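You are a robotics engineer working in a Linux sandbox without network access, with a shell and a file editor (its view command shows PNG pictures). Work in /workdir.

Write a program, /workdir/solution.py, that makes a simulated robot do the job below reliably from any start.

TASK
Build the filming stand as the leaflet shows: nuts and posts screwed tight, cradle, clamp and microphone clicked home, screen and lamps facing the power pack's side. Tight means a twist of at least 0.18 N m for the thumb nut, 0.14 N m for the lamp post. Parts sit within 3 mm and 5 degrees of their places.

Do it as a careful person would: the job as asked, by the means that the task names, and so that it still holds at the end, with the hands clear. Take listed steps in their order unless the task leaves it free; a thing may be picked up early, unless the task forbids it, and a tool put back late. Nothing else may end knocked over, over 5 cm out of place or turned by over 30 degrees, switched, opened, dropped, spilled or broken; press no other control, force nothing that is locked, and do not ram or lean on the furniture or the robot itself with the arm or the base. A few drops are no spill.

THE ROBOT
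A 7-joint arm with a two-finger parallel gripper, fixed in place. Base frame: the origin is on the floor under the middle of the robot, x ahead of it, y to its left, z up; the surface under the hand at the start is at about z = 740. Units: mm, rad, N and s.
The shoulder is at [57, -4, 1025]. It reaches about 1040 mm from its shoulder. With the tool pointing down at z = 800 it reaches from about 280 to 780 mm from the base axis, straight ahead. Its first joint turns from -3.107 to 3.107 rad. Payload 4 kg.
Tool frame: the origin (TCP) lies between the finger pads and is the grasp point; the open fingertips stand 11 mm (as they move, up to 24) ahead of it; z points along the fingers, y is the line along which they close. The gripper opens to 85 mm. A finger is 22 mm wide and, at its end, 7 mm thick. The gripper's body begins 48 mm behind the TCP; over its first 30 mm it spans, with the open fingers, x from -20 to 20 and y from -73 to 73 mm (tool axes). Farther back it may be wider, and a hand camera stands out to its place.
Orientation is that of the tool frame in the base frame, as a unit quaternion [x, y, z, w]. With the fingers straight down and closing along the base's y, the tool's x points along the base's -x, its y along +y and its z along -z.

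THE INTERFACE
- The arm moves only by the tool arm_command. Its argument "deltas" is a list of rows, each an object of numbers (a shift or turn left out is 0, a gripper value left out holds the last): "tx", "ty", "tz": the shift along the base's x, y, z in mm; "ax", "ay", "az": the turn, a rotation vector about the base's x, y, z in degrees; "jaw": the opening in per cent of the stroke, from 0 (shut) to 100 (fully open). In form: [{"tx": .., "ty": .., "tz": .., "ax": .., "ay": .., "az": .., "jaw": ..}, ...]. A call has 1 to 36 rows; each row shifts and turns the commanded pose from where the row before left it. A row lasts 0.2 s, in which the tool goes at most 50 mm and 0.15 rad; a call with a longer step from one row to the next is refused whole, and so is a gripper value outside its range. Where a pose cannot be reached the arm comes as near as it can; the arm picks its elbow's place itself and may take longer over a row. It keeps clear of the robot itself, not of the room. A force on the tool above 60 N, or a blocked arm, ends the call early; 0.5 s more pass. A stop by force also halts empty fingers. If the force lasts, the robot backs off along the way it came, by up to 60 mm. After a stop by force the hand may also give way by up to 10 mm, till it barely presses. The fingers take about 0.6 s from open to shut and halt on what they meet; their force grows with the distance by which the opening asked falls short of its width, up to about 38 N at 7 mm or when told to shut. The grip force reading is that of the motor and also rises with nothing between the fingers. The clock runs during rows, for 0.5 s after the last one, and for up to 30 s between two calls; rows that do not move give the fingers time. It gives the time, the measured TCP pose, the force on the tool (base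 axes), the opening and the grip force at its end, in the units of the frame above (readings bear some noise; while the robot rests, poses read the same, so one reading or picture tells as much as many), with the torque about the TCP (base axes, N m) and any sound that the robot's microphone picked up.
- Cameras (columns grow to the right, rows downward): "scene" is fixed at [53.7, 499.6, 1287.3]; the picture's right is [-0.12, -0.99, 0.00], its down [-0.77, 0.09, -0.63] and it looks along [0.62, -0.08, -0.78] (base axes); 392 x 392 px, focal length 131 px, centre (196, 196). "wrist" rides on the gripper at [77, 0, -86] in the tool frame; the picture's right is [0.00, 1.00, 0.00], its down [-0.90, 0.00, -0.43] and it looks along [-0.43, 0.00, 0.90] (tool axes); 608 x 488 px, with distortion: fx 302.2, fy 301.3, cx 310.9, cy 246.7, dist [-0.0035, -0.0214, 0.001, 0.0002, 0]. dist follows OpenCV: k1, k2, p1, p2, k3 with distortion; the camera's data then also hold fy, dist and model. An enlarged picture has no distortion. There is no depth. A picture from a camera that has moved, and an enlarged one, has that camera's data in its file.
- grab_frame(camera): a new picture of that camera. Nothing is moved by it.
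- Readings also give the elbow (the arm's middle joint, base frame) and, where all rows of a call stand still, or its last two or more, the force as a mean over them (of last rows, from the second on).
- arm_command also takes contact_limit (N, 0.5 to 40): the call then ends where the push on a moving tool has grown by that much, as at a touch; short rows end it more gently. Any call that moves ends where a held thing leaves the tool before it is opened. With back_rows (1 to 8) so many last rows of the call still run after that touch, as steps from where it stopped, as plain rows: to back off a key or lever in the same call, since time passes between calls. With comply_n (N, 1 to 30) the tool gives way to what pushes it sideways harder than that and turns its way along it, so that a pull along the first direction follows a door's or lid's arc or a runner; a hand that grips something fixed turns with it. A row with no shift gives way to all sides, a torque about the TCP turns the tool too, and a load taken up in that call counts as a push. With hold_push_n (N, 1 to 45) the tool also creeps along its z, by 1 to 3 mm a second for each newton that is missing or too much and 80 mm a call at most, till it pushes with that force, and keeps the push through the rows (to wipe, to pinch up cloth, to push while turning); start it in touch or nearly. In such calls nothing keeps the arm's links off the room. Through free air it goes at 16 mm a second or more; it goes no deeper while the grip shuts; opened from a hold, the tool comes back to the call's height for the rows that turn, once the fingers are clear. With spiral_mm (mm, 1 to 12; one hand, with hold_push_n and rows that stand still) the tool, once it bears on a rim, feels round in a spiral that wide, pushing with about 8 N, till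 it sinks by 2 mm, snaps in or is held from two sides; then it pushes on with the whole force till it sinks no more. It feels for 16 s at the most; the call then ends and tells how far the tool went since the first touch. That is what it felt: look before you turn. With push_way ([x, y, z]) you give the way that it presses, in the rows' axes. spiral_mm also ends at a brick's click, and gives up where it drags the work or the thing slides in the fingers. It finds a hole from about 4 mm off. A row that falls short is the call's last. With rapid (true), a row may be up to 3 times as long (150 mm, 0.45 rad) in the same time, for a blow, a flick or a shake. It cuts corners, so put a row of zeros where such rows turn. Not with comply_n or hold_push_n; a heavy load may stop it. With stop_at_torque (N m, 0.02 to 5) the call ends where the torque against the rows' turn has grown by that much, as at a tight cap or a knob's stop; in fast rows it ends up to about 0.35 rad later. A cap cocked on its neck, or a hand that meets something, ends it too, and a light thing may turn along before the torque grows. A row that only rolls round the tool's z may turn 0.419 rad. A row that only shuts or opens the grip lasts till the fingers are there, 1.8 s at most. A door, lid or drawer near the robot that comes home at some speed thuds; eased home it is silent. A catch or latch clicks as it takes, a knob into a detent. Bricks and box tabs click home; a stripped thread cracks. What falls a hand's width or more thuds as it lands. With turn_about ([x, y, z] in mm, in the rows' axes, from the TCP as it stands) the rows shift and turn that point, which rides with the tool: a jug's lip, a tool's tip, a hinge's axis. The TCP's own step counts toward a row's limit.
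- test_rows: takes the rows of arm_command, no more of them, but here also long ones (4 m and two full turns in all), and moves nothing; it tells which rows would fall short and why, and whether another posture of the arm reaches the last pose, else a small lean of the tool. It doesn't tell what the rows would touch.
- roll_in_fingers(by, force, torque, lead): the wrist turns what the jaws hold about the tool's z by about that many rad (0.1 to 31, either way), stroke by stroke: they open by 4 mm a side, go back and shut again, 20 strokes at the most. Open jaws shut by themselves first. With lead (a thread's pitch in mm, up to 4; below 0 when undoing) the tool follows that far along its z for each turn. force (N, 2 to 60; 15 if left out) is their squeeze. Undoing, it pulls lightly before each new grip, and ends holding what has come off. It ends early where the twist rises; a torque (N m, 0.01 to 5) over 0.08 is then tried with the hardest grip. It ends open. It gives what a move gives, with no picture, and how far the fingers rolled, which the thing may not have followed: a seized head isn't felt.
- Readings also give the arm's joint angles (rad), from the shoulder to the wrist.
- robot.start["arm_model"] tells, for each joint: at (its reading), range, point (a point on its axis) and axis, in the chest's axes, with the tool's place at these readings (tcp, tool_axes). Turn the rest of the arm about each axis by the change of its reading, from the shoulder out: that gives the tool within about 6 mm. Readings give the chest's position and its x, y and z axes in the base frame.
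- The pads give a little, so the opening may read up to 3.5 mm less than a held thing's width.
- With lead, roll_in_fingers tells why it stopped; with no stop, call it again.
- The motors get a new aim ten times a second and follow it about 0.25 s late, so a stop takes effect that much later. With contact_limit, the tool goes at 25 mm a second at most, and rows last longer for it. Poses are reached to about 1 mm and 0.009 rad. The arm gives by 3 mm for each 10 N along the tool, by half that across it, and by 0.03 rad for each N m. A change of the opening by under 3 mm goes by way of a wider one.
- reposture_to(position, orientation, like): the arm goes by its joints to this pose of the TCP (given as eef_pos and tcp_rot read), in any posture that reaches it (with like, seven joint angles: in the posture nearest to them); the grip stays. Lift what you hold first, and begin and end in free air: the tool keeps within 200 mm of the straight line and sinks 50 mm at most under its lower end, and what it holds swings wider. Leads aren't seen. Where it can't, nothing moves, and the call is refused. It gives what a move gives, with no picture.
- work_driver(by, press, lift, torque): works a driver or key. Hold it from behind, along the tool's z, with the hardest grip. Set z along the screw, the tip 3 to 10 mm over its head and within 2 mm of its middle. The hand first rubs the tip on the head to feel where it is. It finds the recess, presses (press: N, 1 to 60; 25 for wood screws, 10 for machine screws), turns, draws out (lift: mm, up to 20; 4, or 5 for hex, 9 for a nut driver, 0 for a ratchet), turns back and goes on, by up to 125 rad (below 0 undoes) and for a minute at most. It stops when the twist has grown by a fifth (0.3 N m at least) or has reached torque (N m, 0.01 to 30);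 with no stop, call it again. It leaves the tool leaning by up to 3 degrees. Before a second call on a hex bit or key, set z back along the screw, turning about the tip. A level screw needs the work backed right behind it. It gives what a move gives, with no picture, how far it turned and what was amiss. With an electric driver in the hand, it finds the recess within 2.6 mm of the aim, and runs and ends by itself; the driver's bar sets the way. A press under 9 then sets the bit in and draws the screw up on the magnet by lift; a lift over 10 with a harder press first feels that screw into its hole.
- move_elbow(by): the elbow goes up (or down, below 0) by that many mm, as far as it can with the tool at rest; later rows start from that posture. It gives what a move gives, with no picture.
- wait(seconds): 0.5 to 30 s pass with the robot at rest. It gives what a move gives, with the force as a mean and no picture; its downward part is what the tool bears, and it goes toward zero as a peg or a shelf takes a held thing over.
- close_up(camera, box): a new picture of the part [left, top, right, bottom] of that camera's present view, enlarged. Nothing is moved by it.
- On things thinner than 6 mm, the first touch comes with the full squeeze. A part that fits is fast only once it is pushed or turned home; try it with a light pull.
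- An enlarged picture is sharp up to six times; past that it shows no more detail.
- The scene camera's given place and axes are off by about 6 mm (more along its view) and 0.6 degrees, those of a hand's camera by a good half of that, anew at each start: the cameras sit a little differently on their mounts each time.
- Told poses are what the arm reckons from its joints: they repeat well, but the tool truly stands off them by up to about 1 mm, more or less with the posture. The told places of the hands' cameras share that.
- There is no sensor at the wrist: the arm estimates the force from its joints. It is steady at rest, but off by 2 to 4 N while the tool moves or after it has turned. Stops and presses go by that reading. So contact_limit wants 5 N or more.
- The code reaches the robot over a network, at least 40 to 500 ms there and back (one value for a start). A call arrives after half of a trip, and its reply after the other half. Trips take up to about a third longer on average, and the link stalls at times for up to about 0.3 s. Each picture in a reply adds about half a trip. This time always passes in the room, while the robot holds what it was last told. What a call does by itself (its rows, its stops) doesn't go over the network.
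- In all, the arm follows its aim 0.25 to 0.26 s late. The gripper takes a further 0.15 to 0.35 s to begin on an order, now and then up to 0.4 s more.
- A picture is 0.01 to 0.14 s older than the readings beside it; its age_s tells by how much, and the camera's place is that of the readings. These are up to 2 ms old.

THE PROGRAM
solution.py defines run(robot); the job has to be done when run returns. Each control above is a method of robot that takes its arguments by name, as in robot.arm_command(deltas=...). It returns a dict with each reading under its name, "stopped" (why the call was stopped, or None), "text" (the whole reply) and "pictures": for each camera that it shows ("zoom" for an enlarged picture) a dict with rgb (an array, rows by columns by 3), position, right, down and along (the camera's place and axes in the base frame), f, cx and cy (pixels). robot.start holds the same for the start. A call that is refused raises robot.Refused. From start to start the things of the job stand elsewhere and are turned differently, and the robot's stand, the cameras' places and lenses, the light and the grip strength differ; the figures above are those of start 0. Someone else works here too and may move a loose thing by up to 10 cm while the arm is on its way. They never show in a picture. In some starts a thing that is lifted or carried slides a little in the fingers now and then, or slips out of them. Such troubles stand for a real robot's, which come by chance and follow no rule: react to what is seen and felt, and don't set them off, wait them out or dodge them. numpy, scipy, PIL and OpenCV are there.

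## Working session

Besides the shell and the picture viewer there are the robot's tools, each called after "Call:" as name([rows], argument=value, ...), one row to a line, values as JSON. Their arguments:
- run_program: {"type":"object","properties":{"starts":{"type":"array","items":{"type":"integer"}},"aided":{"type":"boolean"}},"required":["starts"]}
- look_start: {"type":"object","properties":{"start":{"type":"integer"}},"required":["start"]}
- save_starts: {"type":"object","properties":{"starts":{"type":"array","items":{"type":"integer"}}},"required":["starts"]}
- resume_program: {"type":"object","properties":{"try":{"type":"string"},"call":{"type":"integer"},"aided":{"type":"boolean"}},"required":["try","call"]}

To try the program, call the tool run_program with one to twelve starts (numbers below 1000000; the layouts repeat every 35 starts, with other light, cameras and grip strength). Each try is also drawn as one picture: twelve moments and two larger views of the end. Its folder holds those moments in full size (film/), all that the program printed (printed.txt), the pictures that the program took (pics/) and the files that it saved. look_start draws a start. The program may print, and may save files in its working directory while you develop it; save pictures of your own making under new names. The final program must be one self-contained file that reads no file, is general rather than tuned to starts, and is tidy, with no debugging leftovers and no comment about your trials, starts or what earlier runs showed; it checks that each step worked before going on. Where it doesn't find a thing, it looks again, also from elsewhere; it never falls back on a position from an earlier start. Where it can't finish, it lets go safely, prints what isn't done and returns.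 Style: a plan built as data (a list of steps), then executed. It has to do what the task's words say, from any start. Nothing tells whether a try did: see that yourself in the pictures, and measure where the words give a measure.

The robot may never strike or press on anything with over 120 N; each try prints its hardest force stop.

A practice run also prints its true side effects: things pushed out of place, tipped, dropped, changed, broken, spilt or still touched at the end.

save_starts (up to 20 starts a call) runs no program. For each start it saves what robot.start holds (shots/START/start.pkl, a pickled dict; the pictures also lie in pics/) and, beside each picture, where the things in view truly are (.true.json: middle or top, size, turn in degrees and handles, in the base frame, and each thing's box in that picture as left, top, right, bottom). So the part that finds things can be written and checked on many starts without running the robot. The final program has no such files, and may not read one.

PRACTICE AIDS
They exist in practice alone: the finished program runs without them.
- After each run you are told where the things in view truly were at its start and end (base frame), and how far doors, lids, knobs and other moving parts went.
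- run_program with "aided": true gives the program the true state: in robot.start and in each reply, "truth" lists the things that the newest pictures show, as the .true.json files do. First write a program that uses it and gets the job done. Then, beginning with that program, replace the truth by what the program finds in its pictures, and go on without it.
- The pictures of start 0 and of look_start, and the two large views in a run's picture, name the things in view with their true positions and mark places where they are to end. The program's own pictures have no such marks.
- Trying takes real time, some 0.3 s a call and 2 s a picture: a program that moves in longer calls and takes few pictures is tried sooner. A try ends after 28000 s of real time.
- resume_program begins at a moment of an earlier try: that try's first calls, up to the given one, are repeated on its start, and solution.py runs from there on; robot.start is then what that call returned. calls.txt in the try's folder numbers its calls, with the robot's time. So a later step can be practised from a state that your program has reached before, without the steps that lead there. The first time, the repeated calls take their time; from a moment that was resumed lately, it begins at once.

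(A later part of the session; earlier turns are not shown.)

View /workdir/pics/m_w.png

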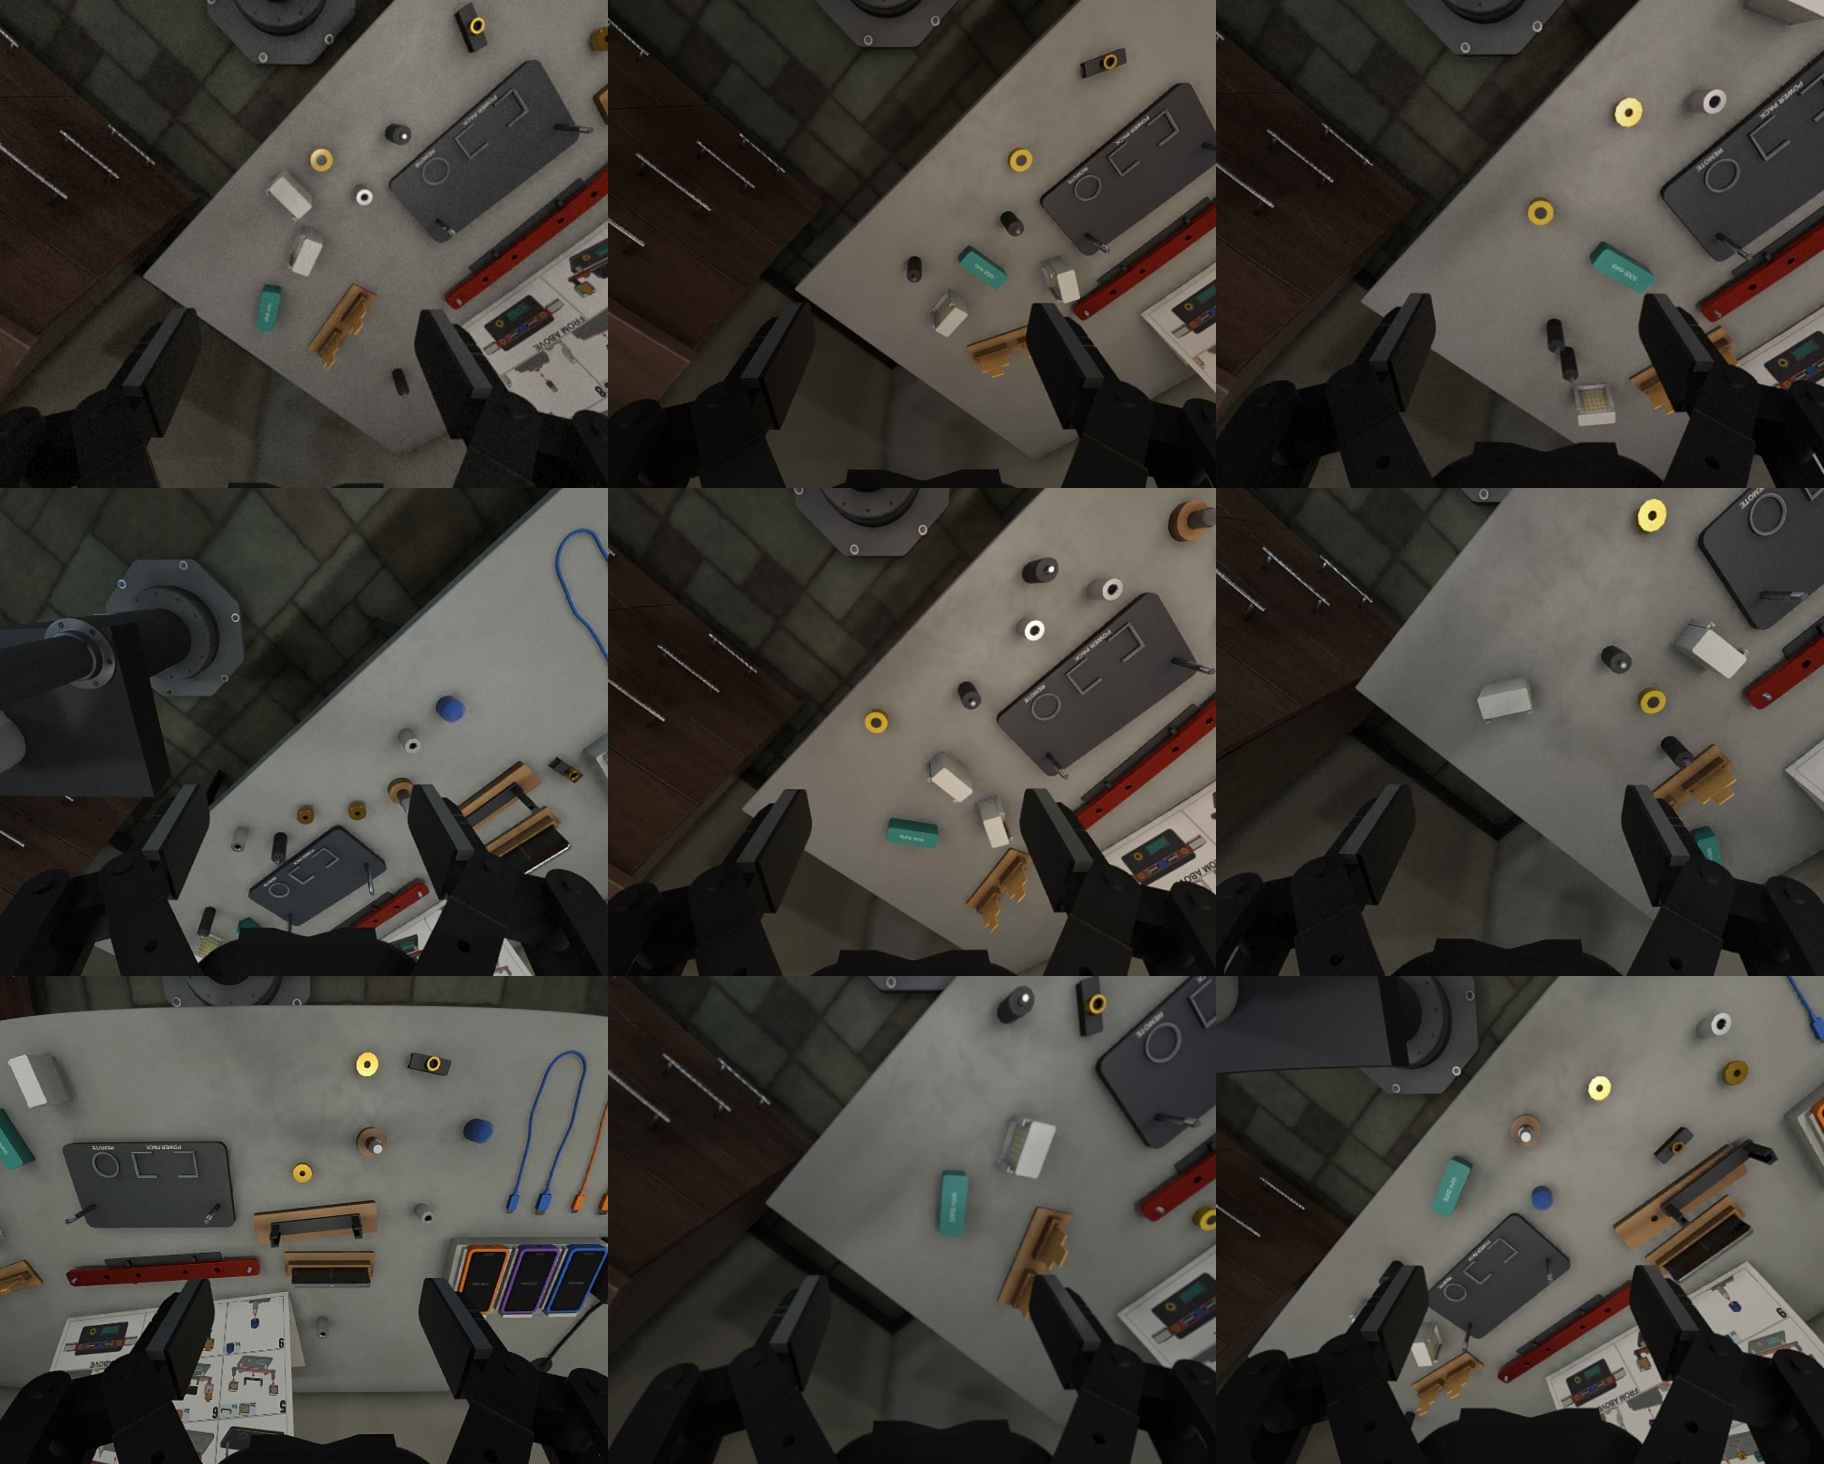

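View /workdir/pics/m_s.png

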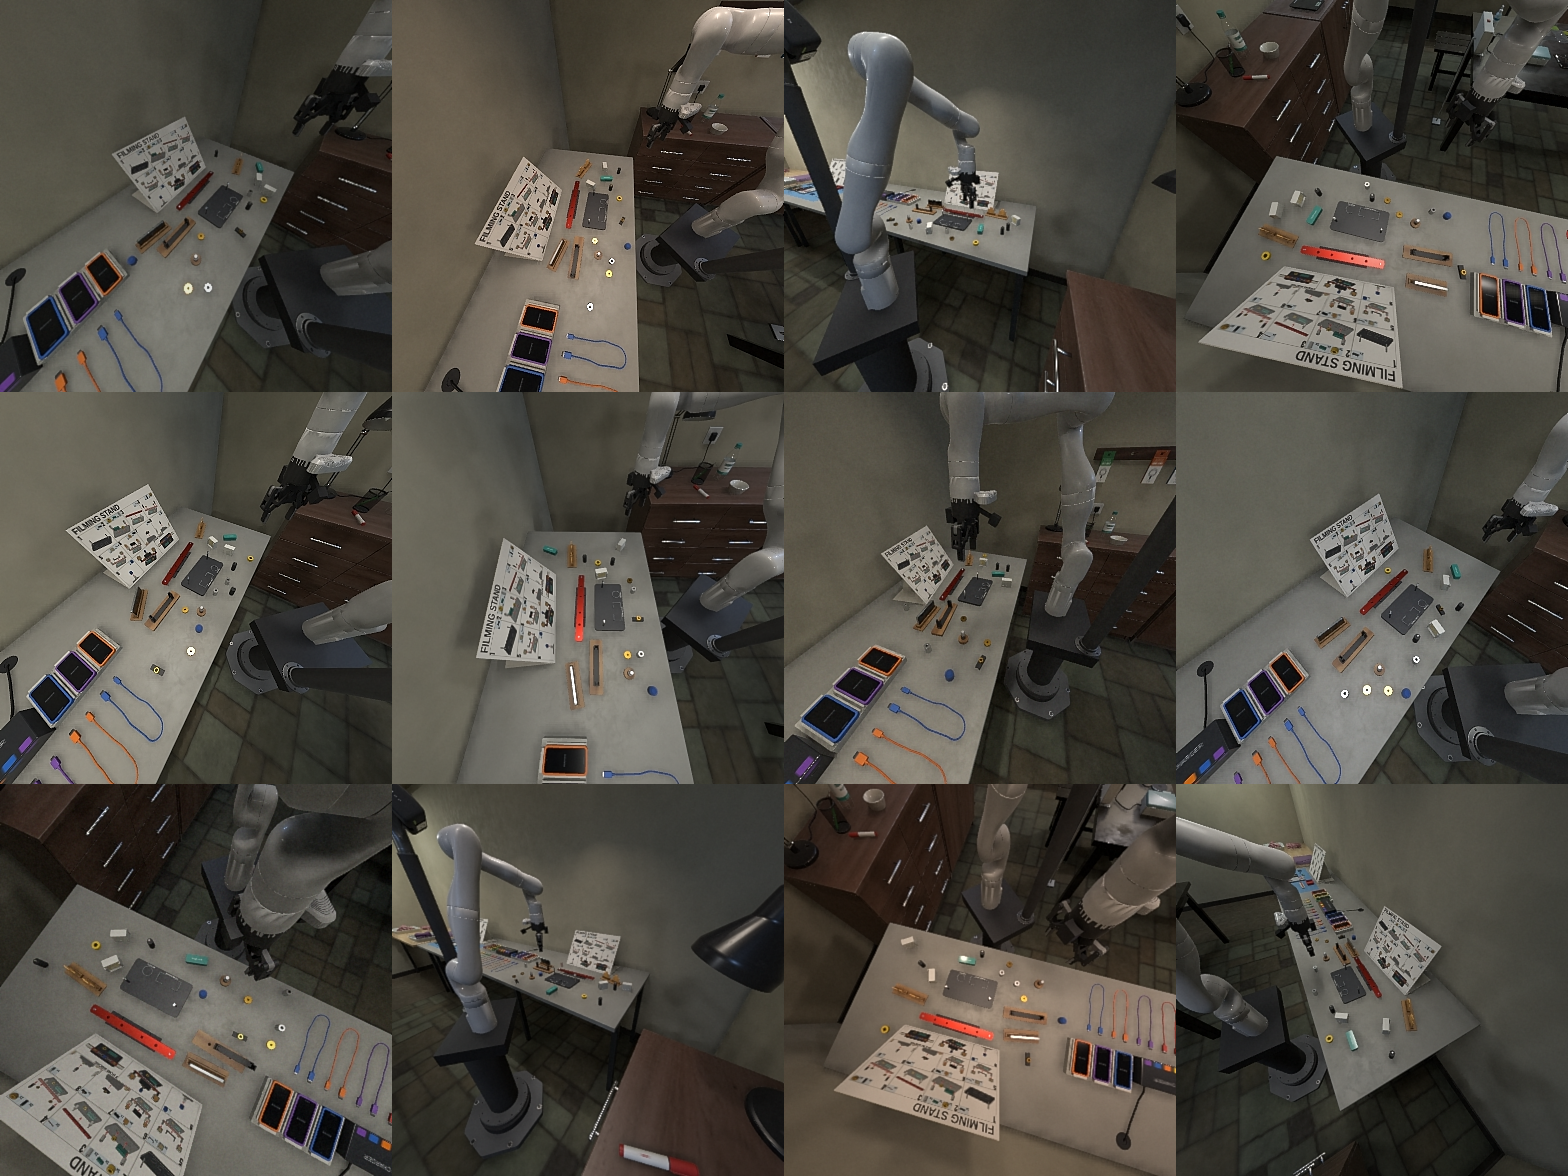

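```bash
cd /workdir && mkdir -p dev && cat > dev/base.py <<'E'
import numpy as np, cv2, json, pickle
from scipy.spatial.transform import Rotation as Rot
def down(yaw, pitch=0):
    return Rot.from_euler('z',yaw,degrees=True)*Rot.from_euler('y',-pitch,degrees=True)*Rot.from_quat([0,1,0,0])
class Arm:
    def __init__(s,robot):
        s.r=robot; s.last=robot.start; s.p=np.array(s.last['eef_pos']); s.R=Rot.from_quat(s.last['tcp_rot']); s.n=0
    def go(s,p=None,R=None,jaw=None,step=45,astep=8,still=0,**kw):
        p=s.p if p is None else np.array(p,float); R=s.R if R is None else R
        d=p-s.p; rv=(R*s.R.inv()).as_rotvec(degrees=True)
        n=max(1,int(np.ceil(max(np.linalg.norm(d)/step,np.linalg.norm(rv)/astep))))
        row=dict(zip(['tx','ty','tz','ax','ay','az'],[float(x) for x in np.r_[d,rv]/n]))
        if jaw is not None: row['jaw']=jaw
        rows=[row]*n+[{}]*still
        for i in range(0,len(rows),36):
            s.last=s.r.arm_command(deltas=rows[i:i+36],**kw)
        s.p=p; s.R=R
        return s.last
    def save(s,name,rep):
        pickle.dump(rep,open(name+'.pkl','wb'))
        for c,p in rep['pictures'].items(): cv2.imwrite(f'{name}_{c}.png',p['rgb'][...,::-1])
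E
cat dev/base.py > solution.py; cat >> solution.py <<'E'
def run(robot):
    a=Arm(robot)
    print(json.dumps(robot.start['truth']))
    r=a.go([440,380,1030],down(47,25),jaw=100)
    print(r['text'], r.keys(), r['pictures'].keys()); print(json.dumps(r['truth']))
    r=robot.grab_frame(camera='wrist'); a.save('a',r); print(r['text'], r.keys());print(json.dumps(r['truth']))
    r=robot.close_up(camera='wrist',box=[150,100,450,400]); a.save('b',r); print(r['text'], r.keys(), {k:(v if k!='rgb' else v.shape) for k,v in r['pictures']['zoom'].items()});print(json.dumps(r['truth']))
    r=a.go([500,440,1000],down(47,45),jaw=100)
    r=robot.grab_frame(camera='wrist'); a.save('c',r); print(r['text'], r.keys())
    r=robot.close_up(camera='scene',box=[105,110,215,220]); a.save('d',r);print({k:(v if k!='rgb' else v.shape) for k,v in r['pictures']['zoom'].items()})
E
```

```text
(no output)
```

Call:
run_program(starts=[0], aided=true)

```text
start 0: the program ran to its end; ended at 4 s after 6 calls; force stops 0; side effects: none; picture: runs/004_start0/film.png
truly, at the start (base frame, mm): cross bar middle [524.0, 435.0, 759.0], turned -41.0 degrees; spacer tube middle [457.0, 166.0, 757.0], turned 136.0 degrees; video lamp middle [542.0, 85.0, 764.0], turned -22.0 degrees; warm filter middle [659.0, 169.0, 775.0], turned -28.0 degrees; spacer tube middle [82.0, 452.0, 757.0], turned -16.0 degrees; video lamp middle [458.0, 65.0, 764.0], turned 44.0 degrees; warm filter middle [733.0, 129.0, 775.0], turned -28.0 degrees; filming phone middle [285.0, 644.0, 774.0], turned -51.0 degrees; foam windscreen middle [196.0, 714.0, 755.0], turned -131.0 degrees; power pack middle [658.0, 24.0, 752.0], turned 169.0 degrees; shutter remote middle [412.0, 108.0, 747.0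], turned -109.0 degrees; thumb nut middle [259.0, 450.0, 747.0], turned -47.0 degrees; lamp post middle [377.0, 203.0, 768.0], turned -102.0 degrees; thumb nut middle [89.0, 516.0, 747.0], turned -115.0 degrees; lamp post middle [820.0, 267.0, 768.0], turned -135.0 degrees; phone cradle middle [277.0, 546.0, 771.0], turned -45.0 degrees
truly, at the end (base frame, mm): cross bar middle [524.0, 435.0, 759.0], turned -41.0 degrees; spacer tube middle [457.0, 166.0, 757.0], turned 136.0 degrees; video lamp middle [542.0, 85.0, 764.0], turned -22.0 degrees; spacer tube middle [82.0, 452.0, 757.0], turned -16.0 degrees; video lamp middle [458.0, 65.0, 764.0], turned 44.0 degrees; filming phone middle [285.0, 644.0, 774.0], turned -51.0 degrees; foam windscreen middle [196.0, 714.0, 755.0], turned -131.0 degrees; power pack middle [658.0, 24.0, 752.0], turned 169.0 degrees; shutter remote middle [412.0, 108.0, 747.0], turned -109.0 degrees; thumb nut middle [259.0, 450.0, 747.0], turned -47.0 degrees; lamp post middle [377.0, 203.0, 768.0], turned -102.0 degrees; thumb nut middle [89.0, 516.0, 747.0], turned -115.0 degrees; lamp post middle [820.0, 267.0, 768.0], turned -135.0 degrees; phone cradle middle [277.0, 546.0, 771.0], turned -45.0 degrees; top clamp middle [259.0, 280.0, 751.0], turned 34.0 degrees; microphone middle [175.0, 481.0, 769.0], turned -74.0 degrees
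.0, 17.0], "yaw": -41.0, "tilt": 0, "foot_top_z": [751.0, 768.0]}, {"name": "spacer tube", "centre": [457.0, 166.0, 757.0], "size": [22.0, 22.0, 35.0], "yaw": 136.0, "tilt": 0, "foot_top_z": [740.0, 775.0]}, {"name": "video lamp", "centre": [542.0, 85.0, 764.0], "size": [56.0, 34.0, 48.0], "yaw": -22.0, "tilt": 0, "foot_top_z": [740.0, 788.0]}, {"name": "warm filter", "centre": [659.0, 169.0, 775.0], "size": [50.0, 2.0, 58.0], "yaw": -28.0, "tilt": 0, "foot_top_z": [746.0, 804.0]}, {"name": "spacer tube", "centre": [82.0, 452.0, 757.0], "size": [22.0, 22.0, 35.0], "yaw": -16.0, "tilt": 0, "foot_top_z": [740.0, 775.0]}, {"name": "video lamp", "centre": [458.0, 65.0, 764.0], "size": [56.0, 34.0, 48.0], "yaw": 44.0, "tilt": 0, "foot_top_z": [740.0, 788.0]}, {"name": "filming phone", "centre": [285.0, 644.0, 774.0], "size": [122.0, 8.0, 57.0], "yaw": -51.0, "tilt": 0, "foot_top_z": [746.0, 803.0]}, {"name": "foam windscreen", "centre": [196.0, 714.0, 755.0], "size": [30.0, 30.0, 31.0], "yaw": -131.0, "tilt": 0, "foot_top_z": [740.0, 771.0]}, {"name": "power pack", "centre": [658.0, 24.0, 752.0], "size": [80.0, 30.0, 24.0], "yaw": 169.0, "tilt": 0, "foot_top_z": [740.0, 764.0]}, {"name": "shutter remote", "centre": [412.0, 108.0, 747.0], "size": [30.0, 30.0, 15.0], "yaw": -109.0, "tilt": 0, "foot_top_z": [740.0, 755.0]}, {"name": "thumb nut", "centre": [259.0, 450.0, 747.0], "size": [28.0, 28.0, 15.0], "yaw": -47.0, "tilt": 0, "foot_top_z": [740.0, 755.0]}, {"name": "lamp post", "centre": [377.0, 203.0, 768.0], "size": [23.0, 23.0, 56.0], "yaw": -102.0, "tilt": 0, "foot_top_z": [740.0, 795.0]}, {"name": "thumb nut", "centre": [89.0, 516.0, 747.0], "size": [28.0, 28.0, 15.0], "yaw": -115.0, "tilt": 0, "foot_top_z": [740.0, 755.0]}, {"name": "lamp post", "centre": [820.0, 267.0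, 768.0], "size": [23.0, 23.0, 56.0], "yaw": -135.0, "tilt": 0, "foot_top_z": [740.0, 795.0]}, {"name": "phone cradle", "centre": [277.0, 546.0, 771.0], "size": [138.0, 22.0, 52.0], "yaw": -45.0, "tilt": 0, "foot_top_z": [745.0, 797.0]}, {"name": "top clamp", "centre": [259.0, 280.0, 751.0], "size": [50.0, 17.0, 23.0], "yaw": 34.0, "tilt": 0, "foot_top_z": [740.0, 763.0]}]
taken dict_keys(['stopped', 'text', 'taken', 'truth', 'pictures'])
{'position': array([  53.7,  499.6, 1287.3]), 'right': array([-0.1213, -0.9926,  0.    ]), 'down': array([-0.7742,  0.0946, -0.6258]), 'along': array([ 0.6212, -0.0759, -0.78  ]), 'f': 468.1, 'cx': 324.3, 'cy': 306.5, 'age_s': 0.105, 'rgb': (392, 392, 3)}
```

```bash
cd /workdir/runs/004_start0 && ls -R . && cat calls.txt && cut -c1-400 printed.txt
```

```text
.:
a.pkl
a_wrist.png
b.pkl
b_zoom.png
c.pkl
c_wrist.png
calls.txt
d.pkl
d_zoom.png
film
film.png
pics
printed.txt
solution.py

./film:
00_0s.png
01_0s.png
02_0s.png
03_0s.png
04_0s.png
05_0s.png
06_4s.png
07_4s.png
08_4s.png
09_4s.png
10_4s.png
11_4s.png

./pics:
000_scene.json
000_scene.png
000_wrist.json
000_wrist.png
002_wrist.json
002_wrist.png
003_zoom.json
003_zoom.png
005_wrist.json
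005_wrist.png
006_zoom.json
006_zoom.png
1 2.0 s arm_command
2 2.2 s grab_frame
3 2.4 s close_up
4 3.9 s arm_command
5 4.1 s grab_frame
6 4.3 s close_up
[{"name": "cross bar", "centre": [524.0, 435.0, 759.0], "size": [326.0, 30.0, 17.0], "yaw": -41.0, "tilt": 0, "foot_top_z": [751.0, 768.0]}, {"name": "spacer tube", "centre": [457.0, 166.0, 757.0], "size": [22.0, 22.0, 35.0], "yaw": 136.0, "tilt": 0, "foot_top_z": [740.0, 775.0]}, {"name": "video lamp", "centre": [542.0, 85.0, 764.0], "size": [56.0, 34.0, 48.0], "yaw": -22.0, "tilt": 0, "foot_top_
time: 2.0
eef_pos: [440.5, 379.4, 1029.8]
tcp_rot: [-0.391, 0.895, 0.085, 0.197]
force: [-1.1, -0.2, 1.5]
wrist_torque: [0.17, -0.4, -0.07]
gripper_width: 85.2
finger_force: 0.1
joint angles: [-0.026, 0.586, -1.278, 1.651, 0.831, 0.976, 2.519]
elbow: [288.0, -16.1, 1378.1]
joints allow a turn about the tool's z of: [6.283, -0.698]
chest position: [-0.1, 0.0, 1025.0]
chest axes: [[1.0, 0.0001, 0.0], [-0.0001, 1.0, 0.0], [0.0, 0.0, 1.0]] dict_keys(['stopped', 'text', 'time', 'eef_pos', 'tcp_rot', 'force', 'wrist_torque', 'gripper_width', 'finger_force', 'joint angles', 'elbow', "joints allow a turn about the tool's z of", 'chest position', 'chest axes', 'truth', 'pictures']) dict_keys([])
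[{"name": "cross bar", "centre": [524.0, 435.0, 759.0], "size": [326.0, 30.0, 17.0], "yaw": -41.0, "tilt": 0, "foot_top_z": [751.0, 768.0]}, {"name": "spacer tube", "centre": [457.0, 166.0, 757.0], "size": [22.0, 22.0, 35.0], "yaw": 136.0, "tilt": 0, "foot_top_z": [740.0, 775.0]}, {"name": "video lamp", "centre": [542.0, 85.0, 764.0], "size": [56.0, 34.0, 48.0], "yaw": -22.0, "tilt": 0, "foot_top_
taken dict_keys(['stopped', 'text', 'taken', 'truth', 'pictures'])
[{"name": "cross bar", "centre": [524.0, 435.0, 759.0], "size": [326.0, 30.0, 17.0], "yaw": -41.0, "tilt": 0, "foot_top_z": [751.0, 768.0]}, {"name": "spacer tube", "centre": [457.0, 166.0, 757.0], "size": [22.0, 22.0, 35.0], "yaw": 136.0, "tilt": 0, "foot_top_z": [740.0, 775.0]}, {"name": "video lamp", "centre": [542.0, 85.0, 764.0], "size": [56.0, 34.0, 48.0], "yaw": -22.0, "tilt": 0, "foot_top_
1.60 times; it has an f, cx and cy of its own dict_keys(['stopped', 'text', '1.60 times; it has an f, cx and cy of its own', 'truth', 'pictures']) {'position': array([ 369. ,  300.7, 1076.1]), 'right': array([-0.7322,  0.6811,  0.0015]), 'down': array([0.4334, 0.4642, 0.7725]), 'along': array([ 0.5255,  0.5662, -0.6351]), 'f': 484.5, 'cx': 321.8, 'cy': 238.1, 'age_s': 0.106, 'rgb': (486, 608, 3)}
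[{"name": "cross bar", "centre": [524.0, 435.0, 759.0], "size": [326.0, 30.0, 17.0], "yaw": -41.0, "tilt": 0, "foot_top_z": [751.0, 768.0]}, {"name": "spacer tube", "centre": [457.0, 166.0, 757.0], "size": [22.0, 22.0, 35.0], "yaw": 136.0, "tilt": 0, "foot_top_z": [740.0, 775.0]}, {"name": "video lamp", "centre": [542.0, 85.0, 764.0], "size": [56.0, 34.0, 48.0], "yaw": -22.0, "tilt": 0, "foot_top_
taken dict_keys(['stopped', 'text', 'taken', 'truth', 'pictures'])
{'position': array([  53.7,  499.6, 1287.3]), 'right': array([-0.1213, -0.9926,  0.    ]), 'down': array([-0.7742,  0.0946, -0.6258]), 'along': array([ 0.6212, -0.0759, -0.78  ]), 'f': 468.1, 'cx': 324.3, 'cy': 306.5, 'age_s': 0.105, 'rgb': (392, 392, 3)}
```

View /workdir/runs/004_start0/film.png

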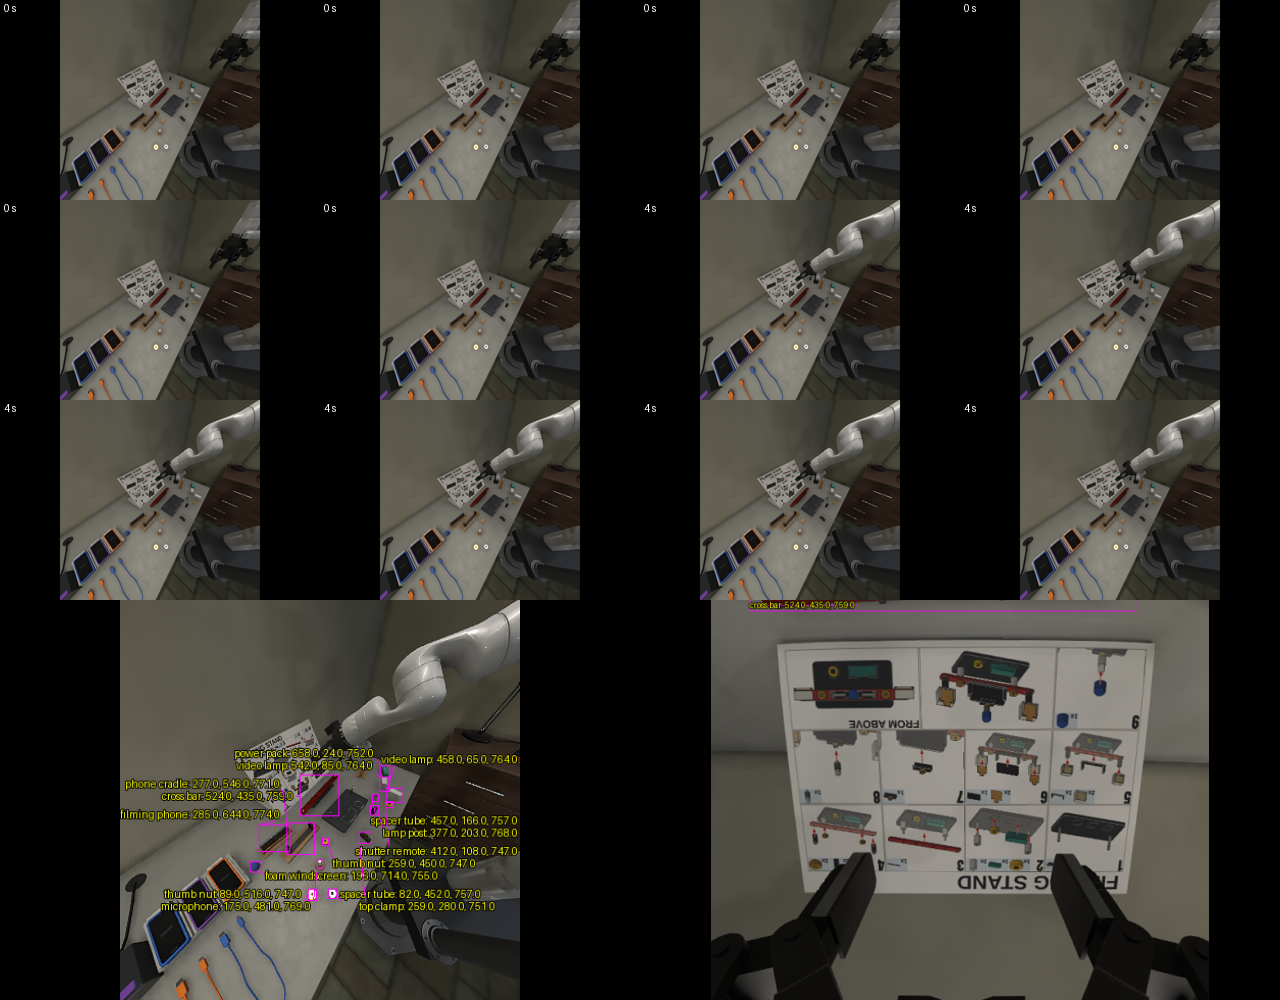

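```bash
cd /workdir && cat dev/base.py > solution.py; cat >> solution.py <<'E'
def run(robot):
    a=Arm(robot)
    r=a.go([440,380,1030],down(47,25),jaw=100)
    r=a.go([505,445,1012],down(47,47),jaw=100)
    r=robot.grab_frame(camera='wrist'); a.save('c',r)
    for j,y in enumerate([20,125,230]):
        for i,x in enumerate([65,185,305,425]):
            r=robot.close_up(camera='wrist',box=[x,y-3,x+140,y+109]); a.save(f'z{j}{i}',r)
E
```

```text
(no output)
```

Call:
run_program(starts=[0])

```text
start 0: the program ran to its end; ended at 7 s after 15 calls; force stops 0; side effects: none; picture: runs/005_start0/film.png
truly, at the start (base frame, mm): cross bar middle [524.0, 435.0, 759.0], turned -41.0 degrees; spacer tube middle [457.0, 166.0, 757.0], turned 136.0 degrees; video lamp middle [542.0, 85.0, 764.0], turned -22.0 degrees; warm filter middle [659.0, 169.0, 775.0], turned -28.0 degrees; spacer tube middle [82.0, 452.0, 757.0], turned -16.0 degrees; video lamp middle [458.0, 65.0, 764.0], turned 44.0 degrees; warm filter middle [733.0, 129.0, 775.0], turned -28.0 degrees; filming phone middle [285.0, 644.0, 774.0], turned -51.0 degrees; foam windscreen middle [196.0, 714.0, 755.0], turned -131.0 degrees; power pack middle [658.0, 24.0, 752.0], turned 169.0 degrees; shutter remote middle [412.0, 108.0, 747.0], turned -109.0 degrees; thumb nut middle [259.0, 450.0, 747.0], turned -47.0 degrees; lamp post middle [377.0, 203.0, 768.0], turned -102.0 degrees; thumb nut middle [89.0, 516.0, 747.0], turned -115.0 degrees; lamp post middle [820.0, 267.0, 768.0], turned -135.0 degrees; phone cradle middle [277.0, 546.0, 771.0], turned -45.0 degrees
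truly, at the end (base frame, mm): cross bar middle [524.0, 435.0, 759.0], turned -41.0 degrees; spacer tube middle [457.0, 166.0, 757.0], turned 136.0 degrees; video lamp middle [542.0, 85.0, 764.0], turned -22.0 degrees; spacer tube middle [82.0, 452.0, 757.0], turned -16.0 degrees; video lamp middle [458.0, 65.0, 764.0], turned 44.0 degrees; filming phone middle [285.0, 644.0, 774.0], turned -51.0 degrees; foam windscreen middle [196.0, 714.0, 755.0], turned -131.0 degrees; power pack middle [658.0, 24.0, 752.0], turned 169.0 degrees; shutter remote middle [412.0, 108.0, 747.0], turned -109.0 degrees; thumb nut middle [259.0, 450.0, 747.0], turned -47.0 degrees; lamp post middle [377.0, 203.0, 768.0], turned -102.0 degrees; thumb nut middle [89.0, 516.0, 747.0], turned -115.0 degrees; phone cradle middle [277.0, 546.0, 771.0], turned -45.0 degrees; top clamp middle [259.0, 280.0, 751.0], turned 34.0 degrees; microphone middle [175.0, 481.0, 769.0], turned -74.0 degrees; leaflet middle [617.0, 569.0, 873.0], turned -42.0 degrees
```

```bash
cd /workdir/runs/005_start0 && python3 -c "
import cv2,numpy as np
m=np.vstack([np.hstack([cv2.imread(f'z{j}{i}_zoom.png') for i in range(4)]) for j in range(3)])[::-1,::-1]
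m=np.clip(m*1.7,0,255).astype('uint8')
print(m.shape)
h=m.shape[0]//3
for j in range(3):
  for i in range(2):
    cv2.imwrite(f'/workdir/pics/leaf{j}{i}.png',cv2.resize(m[j*h:(j+1)*h,i*1216:(i+1)*1216],None,fx=1.5,fy=1.5,interpolation=cv2.INTER_CUBIC))
cv2.imwrite('/workdir/pics/leaf.png',m)
"
```

```text
(1458, 2432, 3)
```

View /workdir/pics/leaf.png

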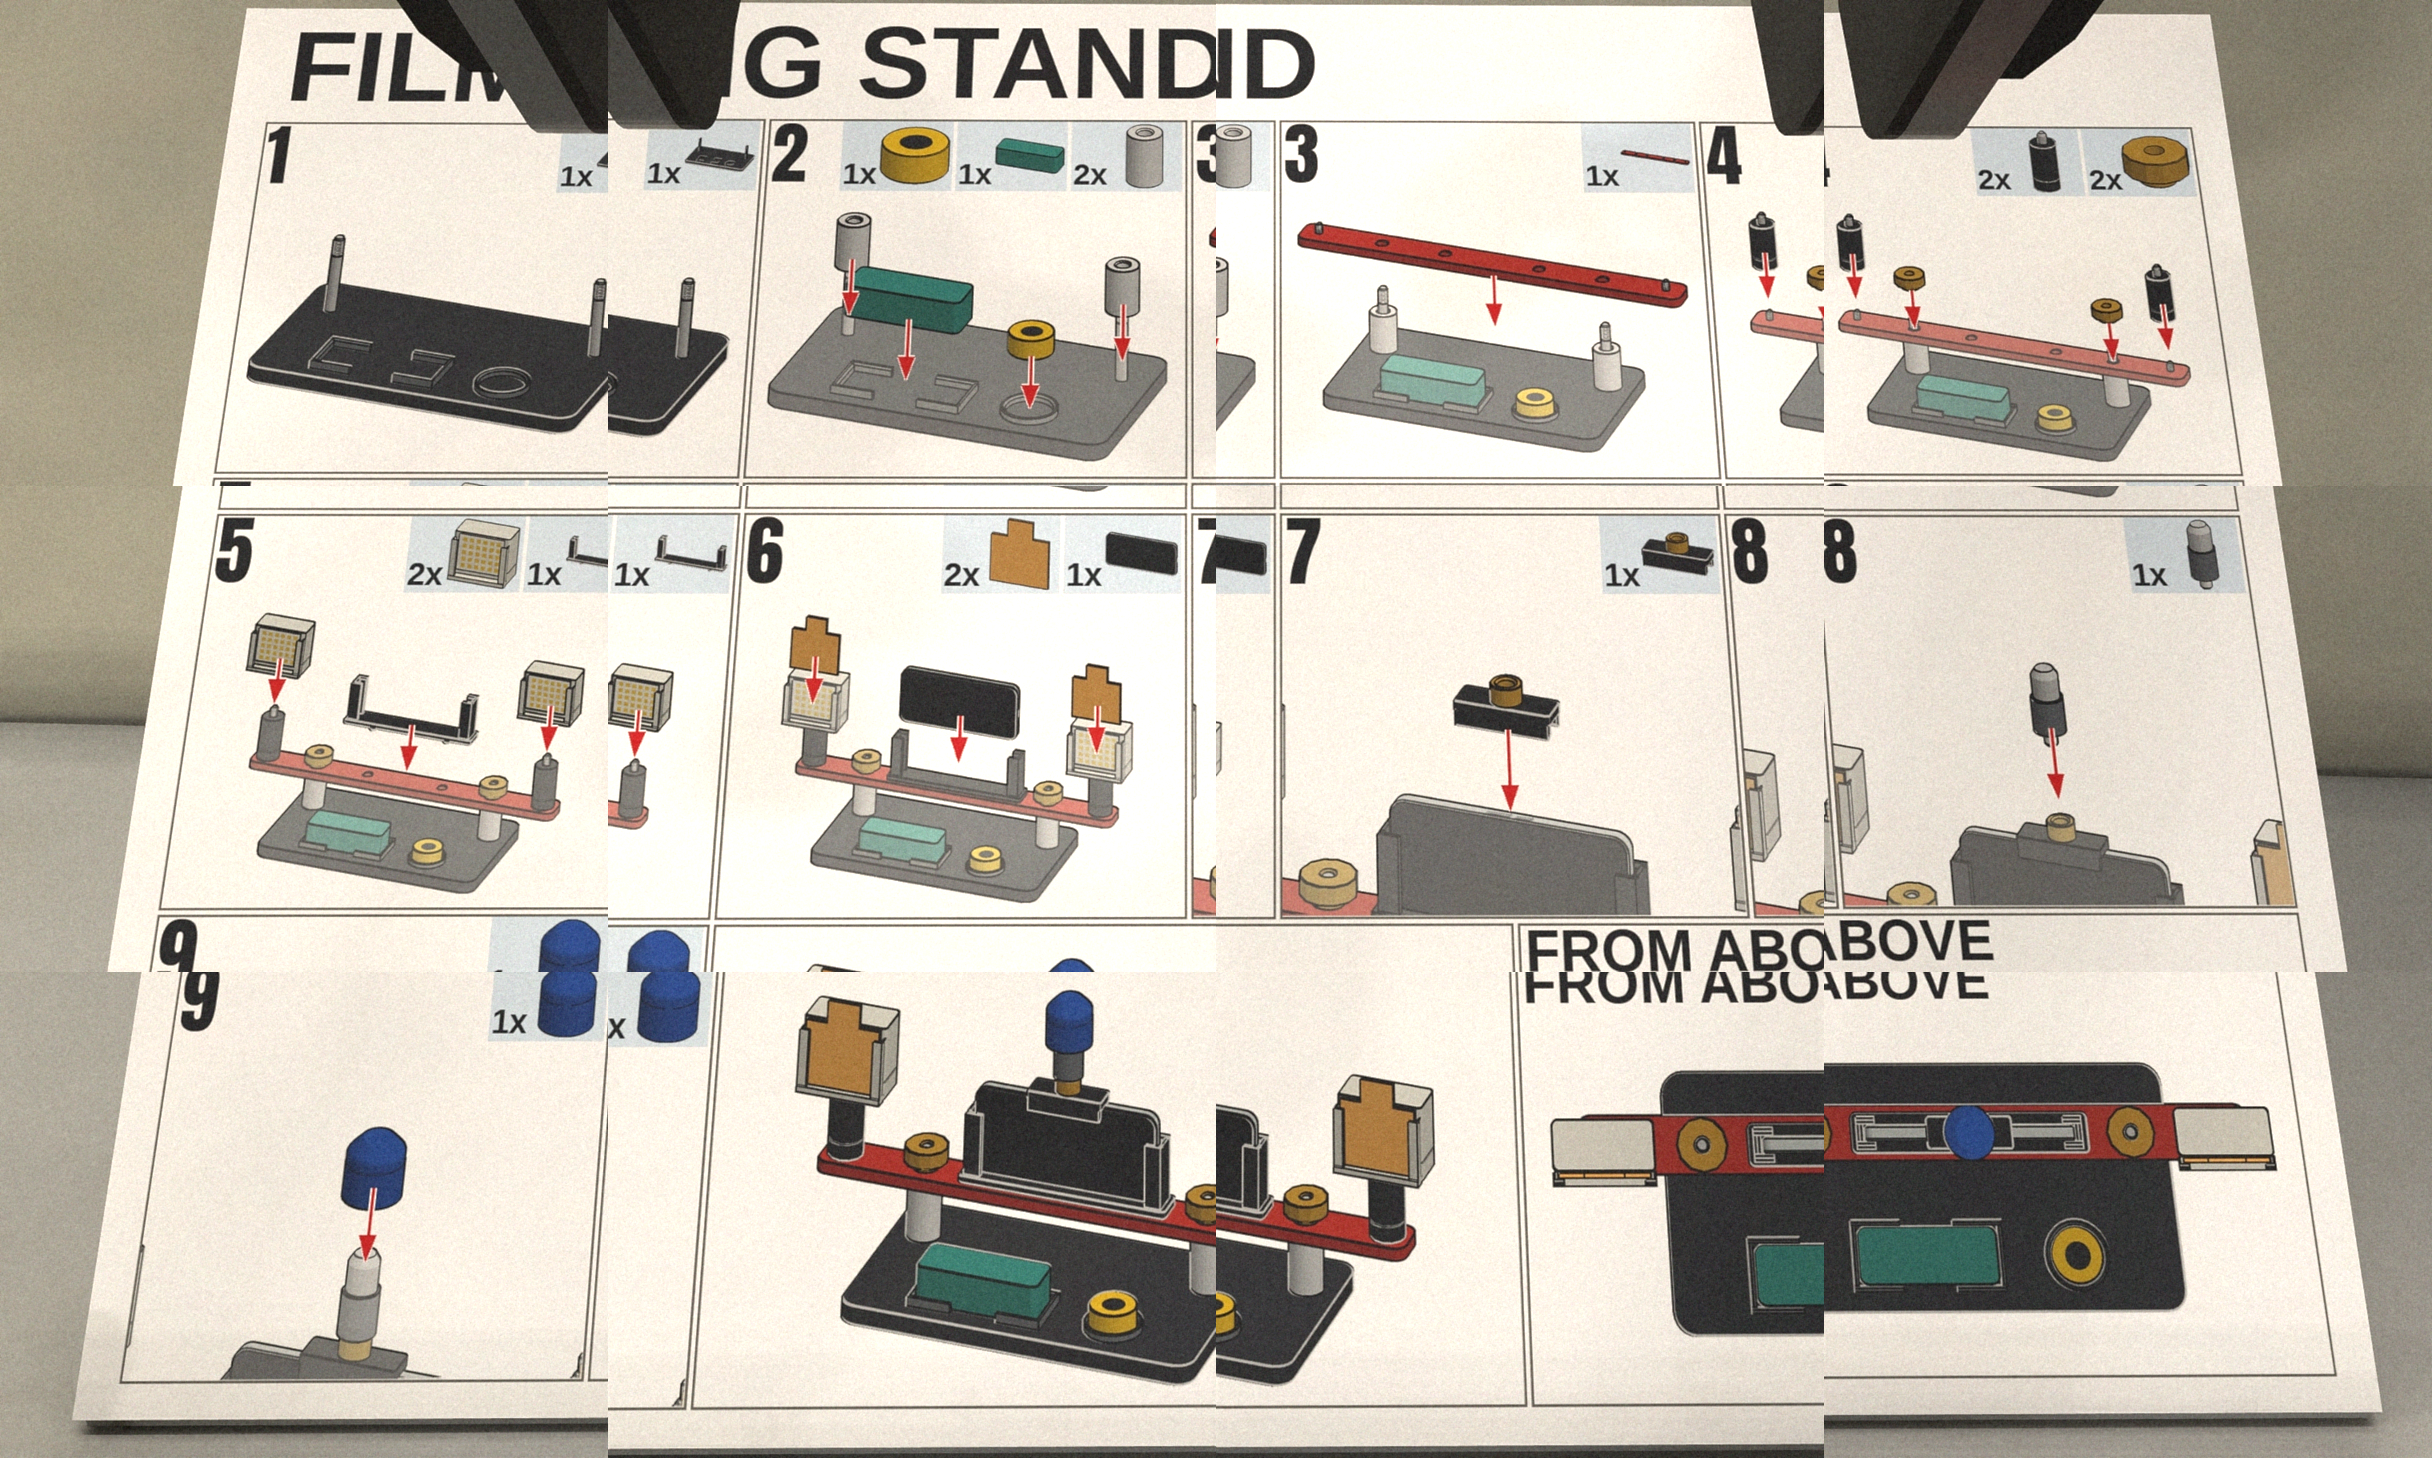

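```bash
cd /workdir && cat >> dev/base.py <<'E'
CAM=np.array([77.,0,-86])
def proj(c,P):
    d=np.asarray(P,float)-c['position']; z=d@c['along']
    return np.stack([c['cx']+c['f']*(d@c['right'])/z, c['cy']+c.get('fy',c['f'])*(d@c['down'])/z],-1),z
def zoom(a,name,P,size):
    R=Rot.from_quat(a.last['tcp_rot']); c=dict(position=np.array(a.last['eef_pos'])+R.apply(CAM),right=R.apply([0,1,0]),down=R.apply([-.9025,0,-.4307]),along=R.apply([-.4307,0,.9025]),f=302.2,cx=310.9,cy=246.7)
    (u,v),z=proj(c,P); w=max(51,size/2*302/z); h=w*0.8
    u=np.clip(u,w,608-w); v=np.clip(v,h,488-h)
    r=a.r.close_up(camera='wrist',box=[int(u-w),int(v-h),int(u+w),int(v+h)]); r['pose']=(a.last['eef_pos'],a.last['tcp_rot'],a.last['joint angles']); a.save(name,r); return r
def view(a,P,yaw,pitch,ang,dist):
    R=down(yaw,pitch); d=Rot.from_euler('z',yaw,degrees=True).apply([np.sin(np.radians(ang)),0,-np.cos(np.radians(ang))])
    p=np.array(P)-dist*d-R.apply(CAM)
    r=a.go(p,R); print(np.round(p,1),r['eef_pos'],r['stopped'],r['joint angles'], np.round((Rot.from_quat(r['tcp_rot'])*R.inv()).as_rotvec(degrees=True),2)); return r
E
cat dev/base.py > solution.py; cat >> solution.py <<'E'
def run(robot):
    a=Arm(robot)
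    T=[('lamp',[542,85,764],110),('lampb',[458,65,764],110),('remote',[412,108,747],60),('spacer',[457,166,757],60),('post',[377,203,768],90),('filter',[696,149,775],220),('pack',[658,24,752],130),
       ('clamp',[259,280,751],80),('foot',[430,345,760],300),('bar',[524,435,759],360),('nut',[259,450,747],60),('mic',[175,481,765],90),('cradle',[277,546,771],220),('phone',[285,644,774],200),('foam',[196,714,755],60)]
    for n,P,s in T:
        az=np.degrees(np.arctan2(P[1],P[0]-57))
        view(a,P,az,0,0,200); zoom(a,n+'_0',P,s)
        view(a,P,az-20,25,50,240); zoom(a,n+'_1',P,s)
        view(a,P,az-90,25,50,240); zoom(a,n+'_2',P,s)
E
```

```text
(no output)
```

Call:
run_program(starts=[0], aided=true)

```text
start 0: the program ran to its end; ended at 140 s after 90 calls; force stops 0; side effects: none; picture: runs/006_start0/film.png
truly, at the start (base frame, mm): cross bar middle [524.0, 435.0, 759.0], turned -41.0 degrees; spacer tube middle [457.0, 166.0, 757.0], turned 136.0 degrees; video lamp middle [542.0, 85.0, 764.0], turned -22.0 degrees; warm filter middle [659.0, 169.0, 775.0], turned -28.0 degrees; spacer tube middle [82.0, 452.0, 757.0], turned -16.0 degrees; video lamp middle [458.0, 65.0, 764.0], turned 44.0 degrees; warm filter middle [733.0, 129.0, 775.0], turned -28.0 degrees; filming phone middle [285.0, 644.0, 774.0], turned -51.0 degrees; foam windscreen middle [196.0, 714.0, 755.0], turned -131.0 degrees; power pack middle [658.0, 24.0, 752.0], turned 169.0 degrees; shutter remote middle [412.0, 108.0, 747.0], turned -109.0 degrees; thumb nut middle [259.0, 450.0, 747.0], turned -47.0 degrees; lamp post middle [377.0, 203.0, 768.0], turned -102.0 degrees; thumb nut middle [89.0, 516.0, 747.0], turned -115.0 degrees; lamp post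 middle [820.0, 267.0, 768.0], turned -135.0 degrees; phone cradle middle [277.0, 546.0, 771.0], turned -45.0 degrees
truly, at the end (base frame, mm): cross bar middle [524.0, 435.0, 759.0], turned -41.0 degrees; spacer tube middle [457.0, 166.0, 757.0], turned 136.0 degrees; video lamp middle [542.0, 85.0, 764.0], turned -22.0 degrees; spacer tube middle [82.0, 452.0, 757.0], turned -16.0 degrees; video lamp middle [458.0, 65.0, 764.0], turned 44.0 degrees; filming phone middle [285.0, 644.0, 774.0], turned -51.0 degrees; foam windscreen middle [196.0, 714.0, 755.0], turned -131.0 degrees; power pack middle [658.0, 24.0, 752.0], turned 169.0 degrees; shutter remote middle [412.0, 108.0, 747.0], turned -109.0 degrees; thumb nut middle [259.0, 450.0, 747.0], turned -47.0 degrees; lamp post middle [377.0, 203.0, 768.0], turned -102.0 degrees; thumb nut middle [89.0, 516.0, 747.0], turned -115.0 degrees; lamp post middle [820.0, 267.0, 768.0], turned -135.0 degrees; phone cradle middle [277.0, 546.0, 771.0], turned -45.0 degrees; top clamp middle [259.0, 280.0, 751.0], turned 34.0 degrees; microphone middle [175.0, 481.0, 769.0], turned -74.0 degrees
3.35 -1.52]
[486.5 397.3 874. ] [480.5, 423.6, 873.2] None [0.456, 1.042, -0.887, 1.023, 0.726, 1.436, 2.67] [-3.19  2.81 -1.4 ]
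[358.3 314.9 868.9] [352.5, 340.9, 868.5] None [0.691, 0.452, -0.414, 2.082, 0.902, 0.515, 1.703] [-1.43  3.84 -1.17]
[377.2 402.1 868.9] [371.5, 427.8, 868.0] None [1.025, 0.794, -0.197, 1.342, 0.494, 1.227, 0.897] [ 3.3   2.79 -1.49]
[580.3 487.5 873. ] [553.9, 504.6, 871.1] None [0.803, 1.358, -0.555, 0.024, 0.579, 1.803, 2.906] [ -2.81   0.25 -10.08]
[452.4 404.7 867.9] [426.3, 421.9, 865.1] None [0.85, 0.613, -0.201, 1.749, 0.686, 0.579, 1.822] [ 1.53  3.19 -9.78]
[471.  491.9 867.9] [444.5, 509.0, 867.1] None [1.107, 1.082, 0.04, 0.71, 0.326, 1.518, 1.011] [ 3.1  -0.29 -9.91]
[290.5 520.2 861. ] [264.3, 537.3, 858.8] None [0.96, 0.894, -0.552, 1.21, 0.478, 1.208, 2.585] [ -2.78  -0.98 -10.13]
[204.8 394.3 855.9] [178.8, 411.2, 854.3] None [1.641, 0.421, 0.204, 2.19, 0.674, 0.3, 1.669] [  0.51   3.14 -10.  ]
[188.1 481.8 855.9] [161.7, 498.9, 854.2] None [1.723, 0.799, 0.264, 1.396, 0.188, 1.148, 0.918] [  3.13   0.62 -10.2 ]
[193.3 555.8 879. ] [167.0, 573.2, 877.1] None [1.232, 0.85, -0.347, 1.157, 0.298, 1.223, 2.712] [ -2.36  -1.27 -10.14]
[131.8 416.4 873.9] [105.2, 433.6, 872.6] None [1.641, 0.386, -0.01, 2.14, 0.73, 0.408, 1.644] [-0.15  3.5  -9.88]
[ 99.5 499.5 873.9] [72.8, 516.5, 871.8] None [1.744, 0.782, -0.005, 1.344, 0.37, 1.237, 0.806] [  2.89   1.61 -10.11]
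[305.8 617.4 885. ] [279.0, 633.9, 883.2] None [1.134, 1.11, -0.463, 0.59, 0.431, 1.534, 2.772] [-2.48 -0.84 -9.74]
[225.  488.2 879.9] [198.7, 505.3, 877.1] None [1.419, 0.52, -0.037, 1.861, 0.564, 0.511, 1.887] [ 0.21  3.37 -9.9 ]
[204.9 575.  879.9] [179.0, 592.6, 877.1] None [1.637, 0.972, 0.222, 0.929, 0.187, 1.407, 1.031] [  3.28   1.03 -10.09]
[310.7 716.6 888. ] [255.0, 693.4, 883.3] None [1.349, 1.333, -0.094, 0.028, 0.225, 1.77, 2.416] [  1.24  -7.41 -36.05]
[235.6 584.  882.9] [179.6, 560.6, 878.4] None [1.801, 0.644, 0.372, 1.689, 0.29, 0.565, 1.613] [  8.57   4.94 -35.26]
[211.7 669.9 882.9] [155.7, 643.7, 879.1] None [1.611, 1.37, 0.508, 0.04, -0.079, 1.99, 0.707] [  7.57  -6.41 -33.7 ]
[210.7 789.6 869. ] [155.8, 711.5, 870.2] None [1.571, 1.356, 0.569, 0.033, -0.264, 1.777, 1.698] [  9.66 -15.62 -75.49]
[156.  647.4 863.9] [101.9, 569.8, 863.8] None [2.264, 0.866, 0.862, 1.595, -0.161, 0.705, 1.215] [ 20.82  10.41 -73.9 ]
[119.7 728.9 863.9] [72.9, 634.1, 864.0] None [1.813, 1.365, 0.925, 0.187, -0.433, 1.958, 0.262] [ 18.6  -13.28 -59.64]
```

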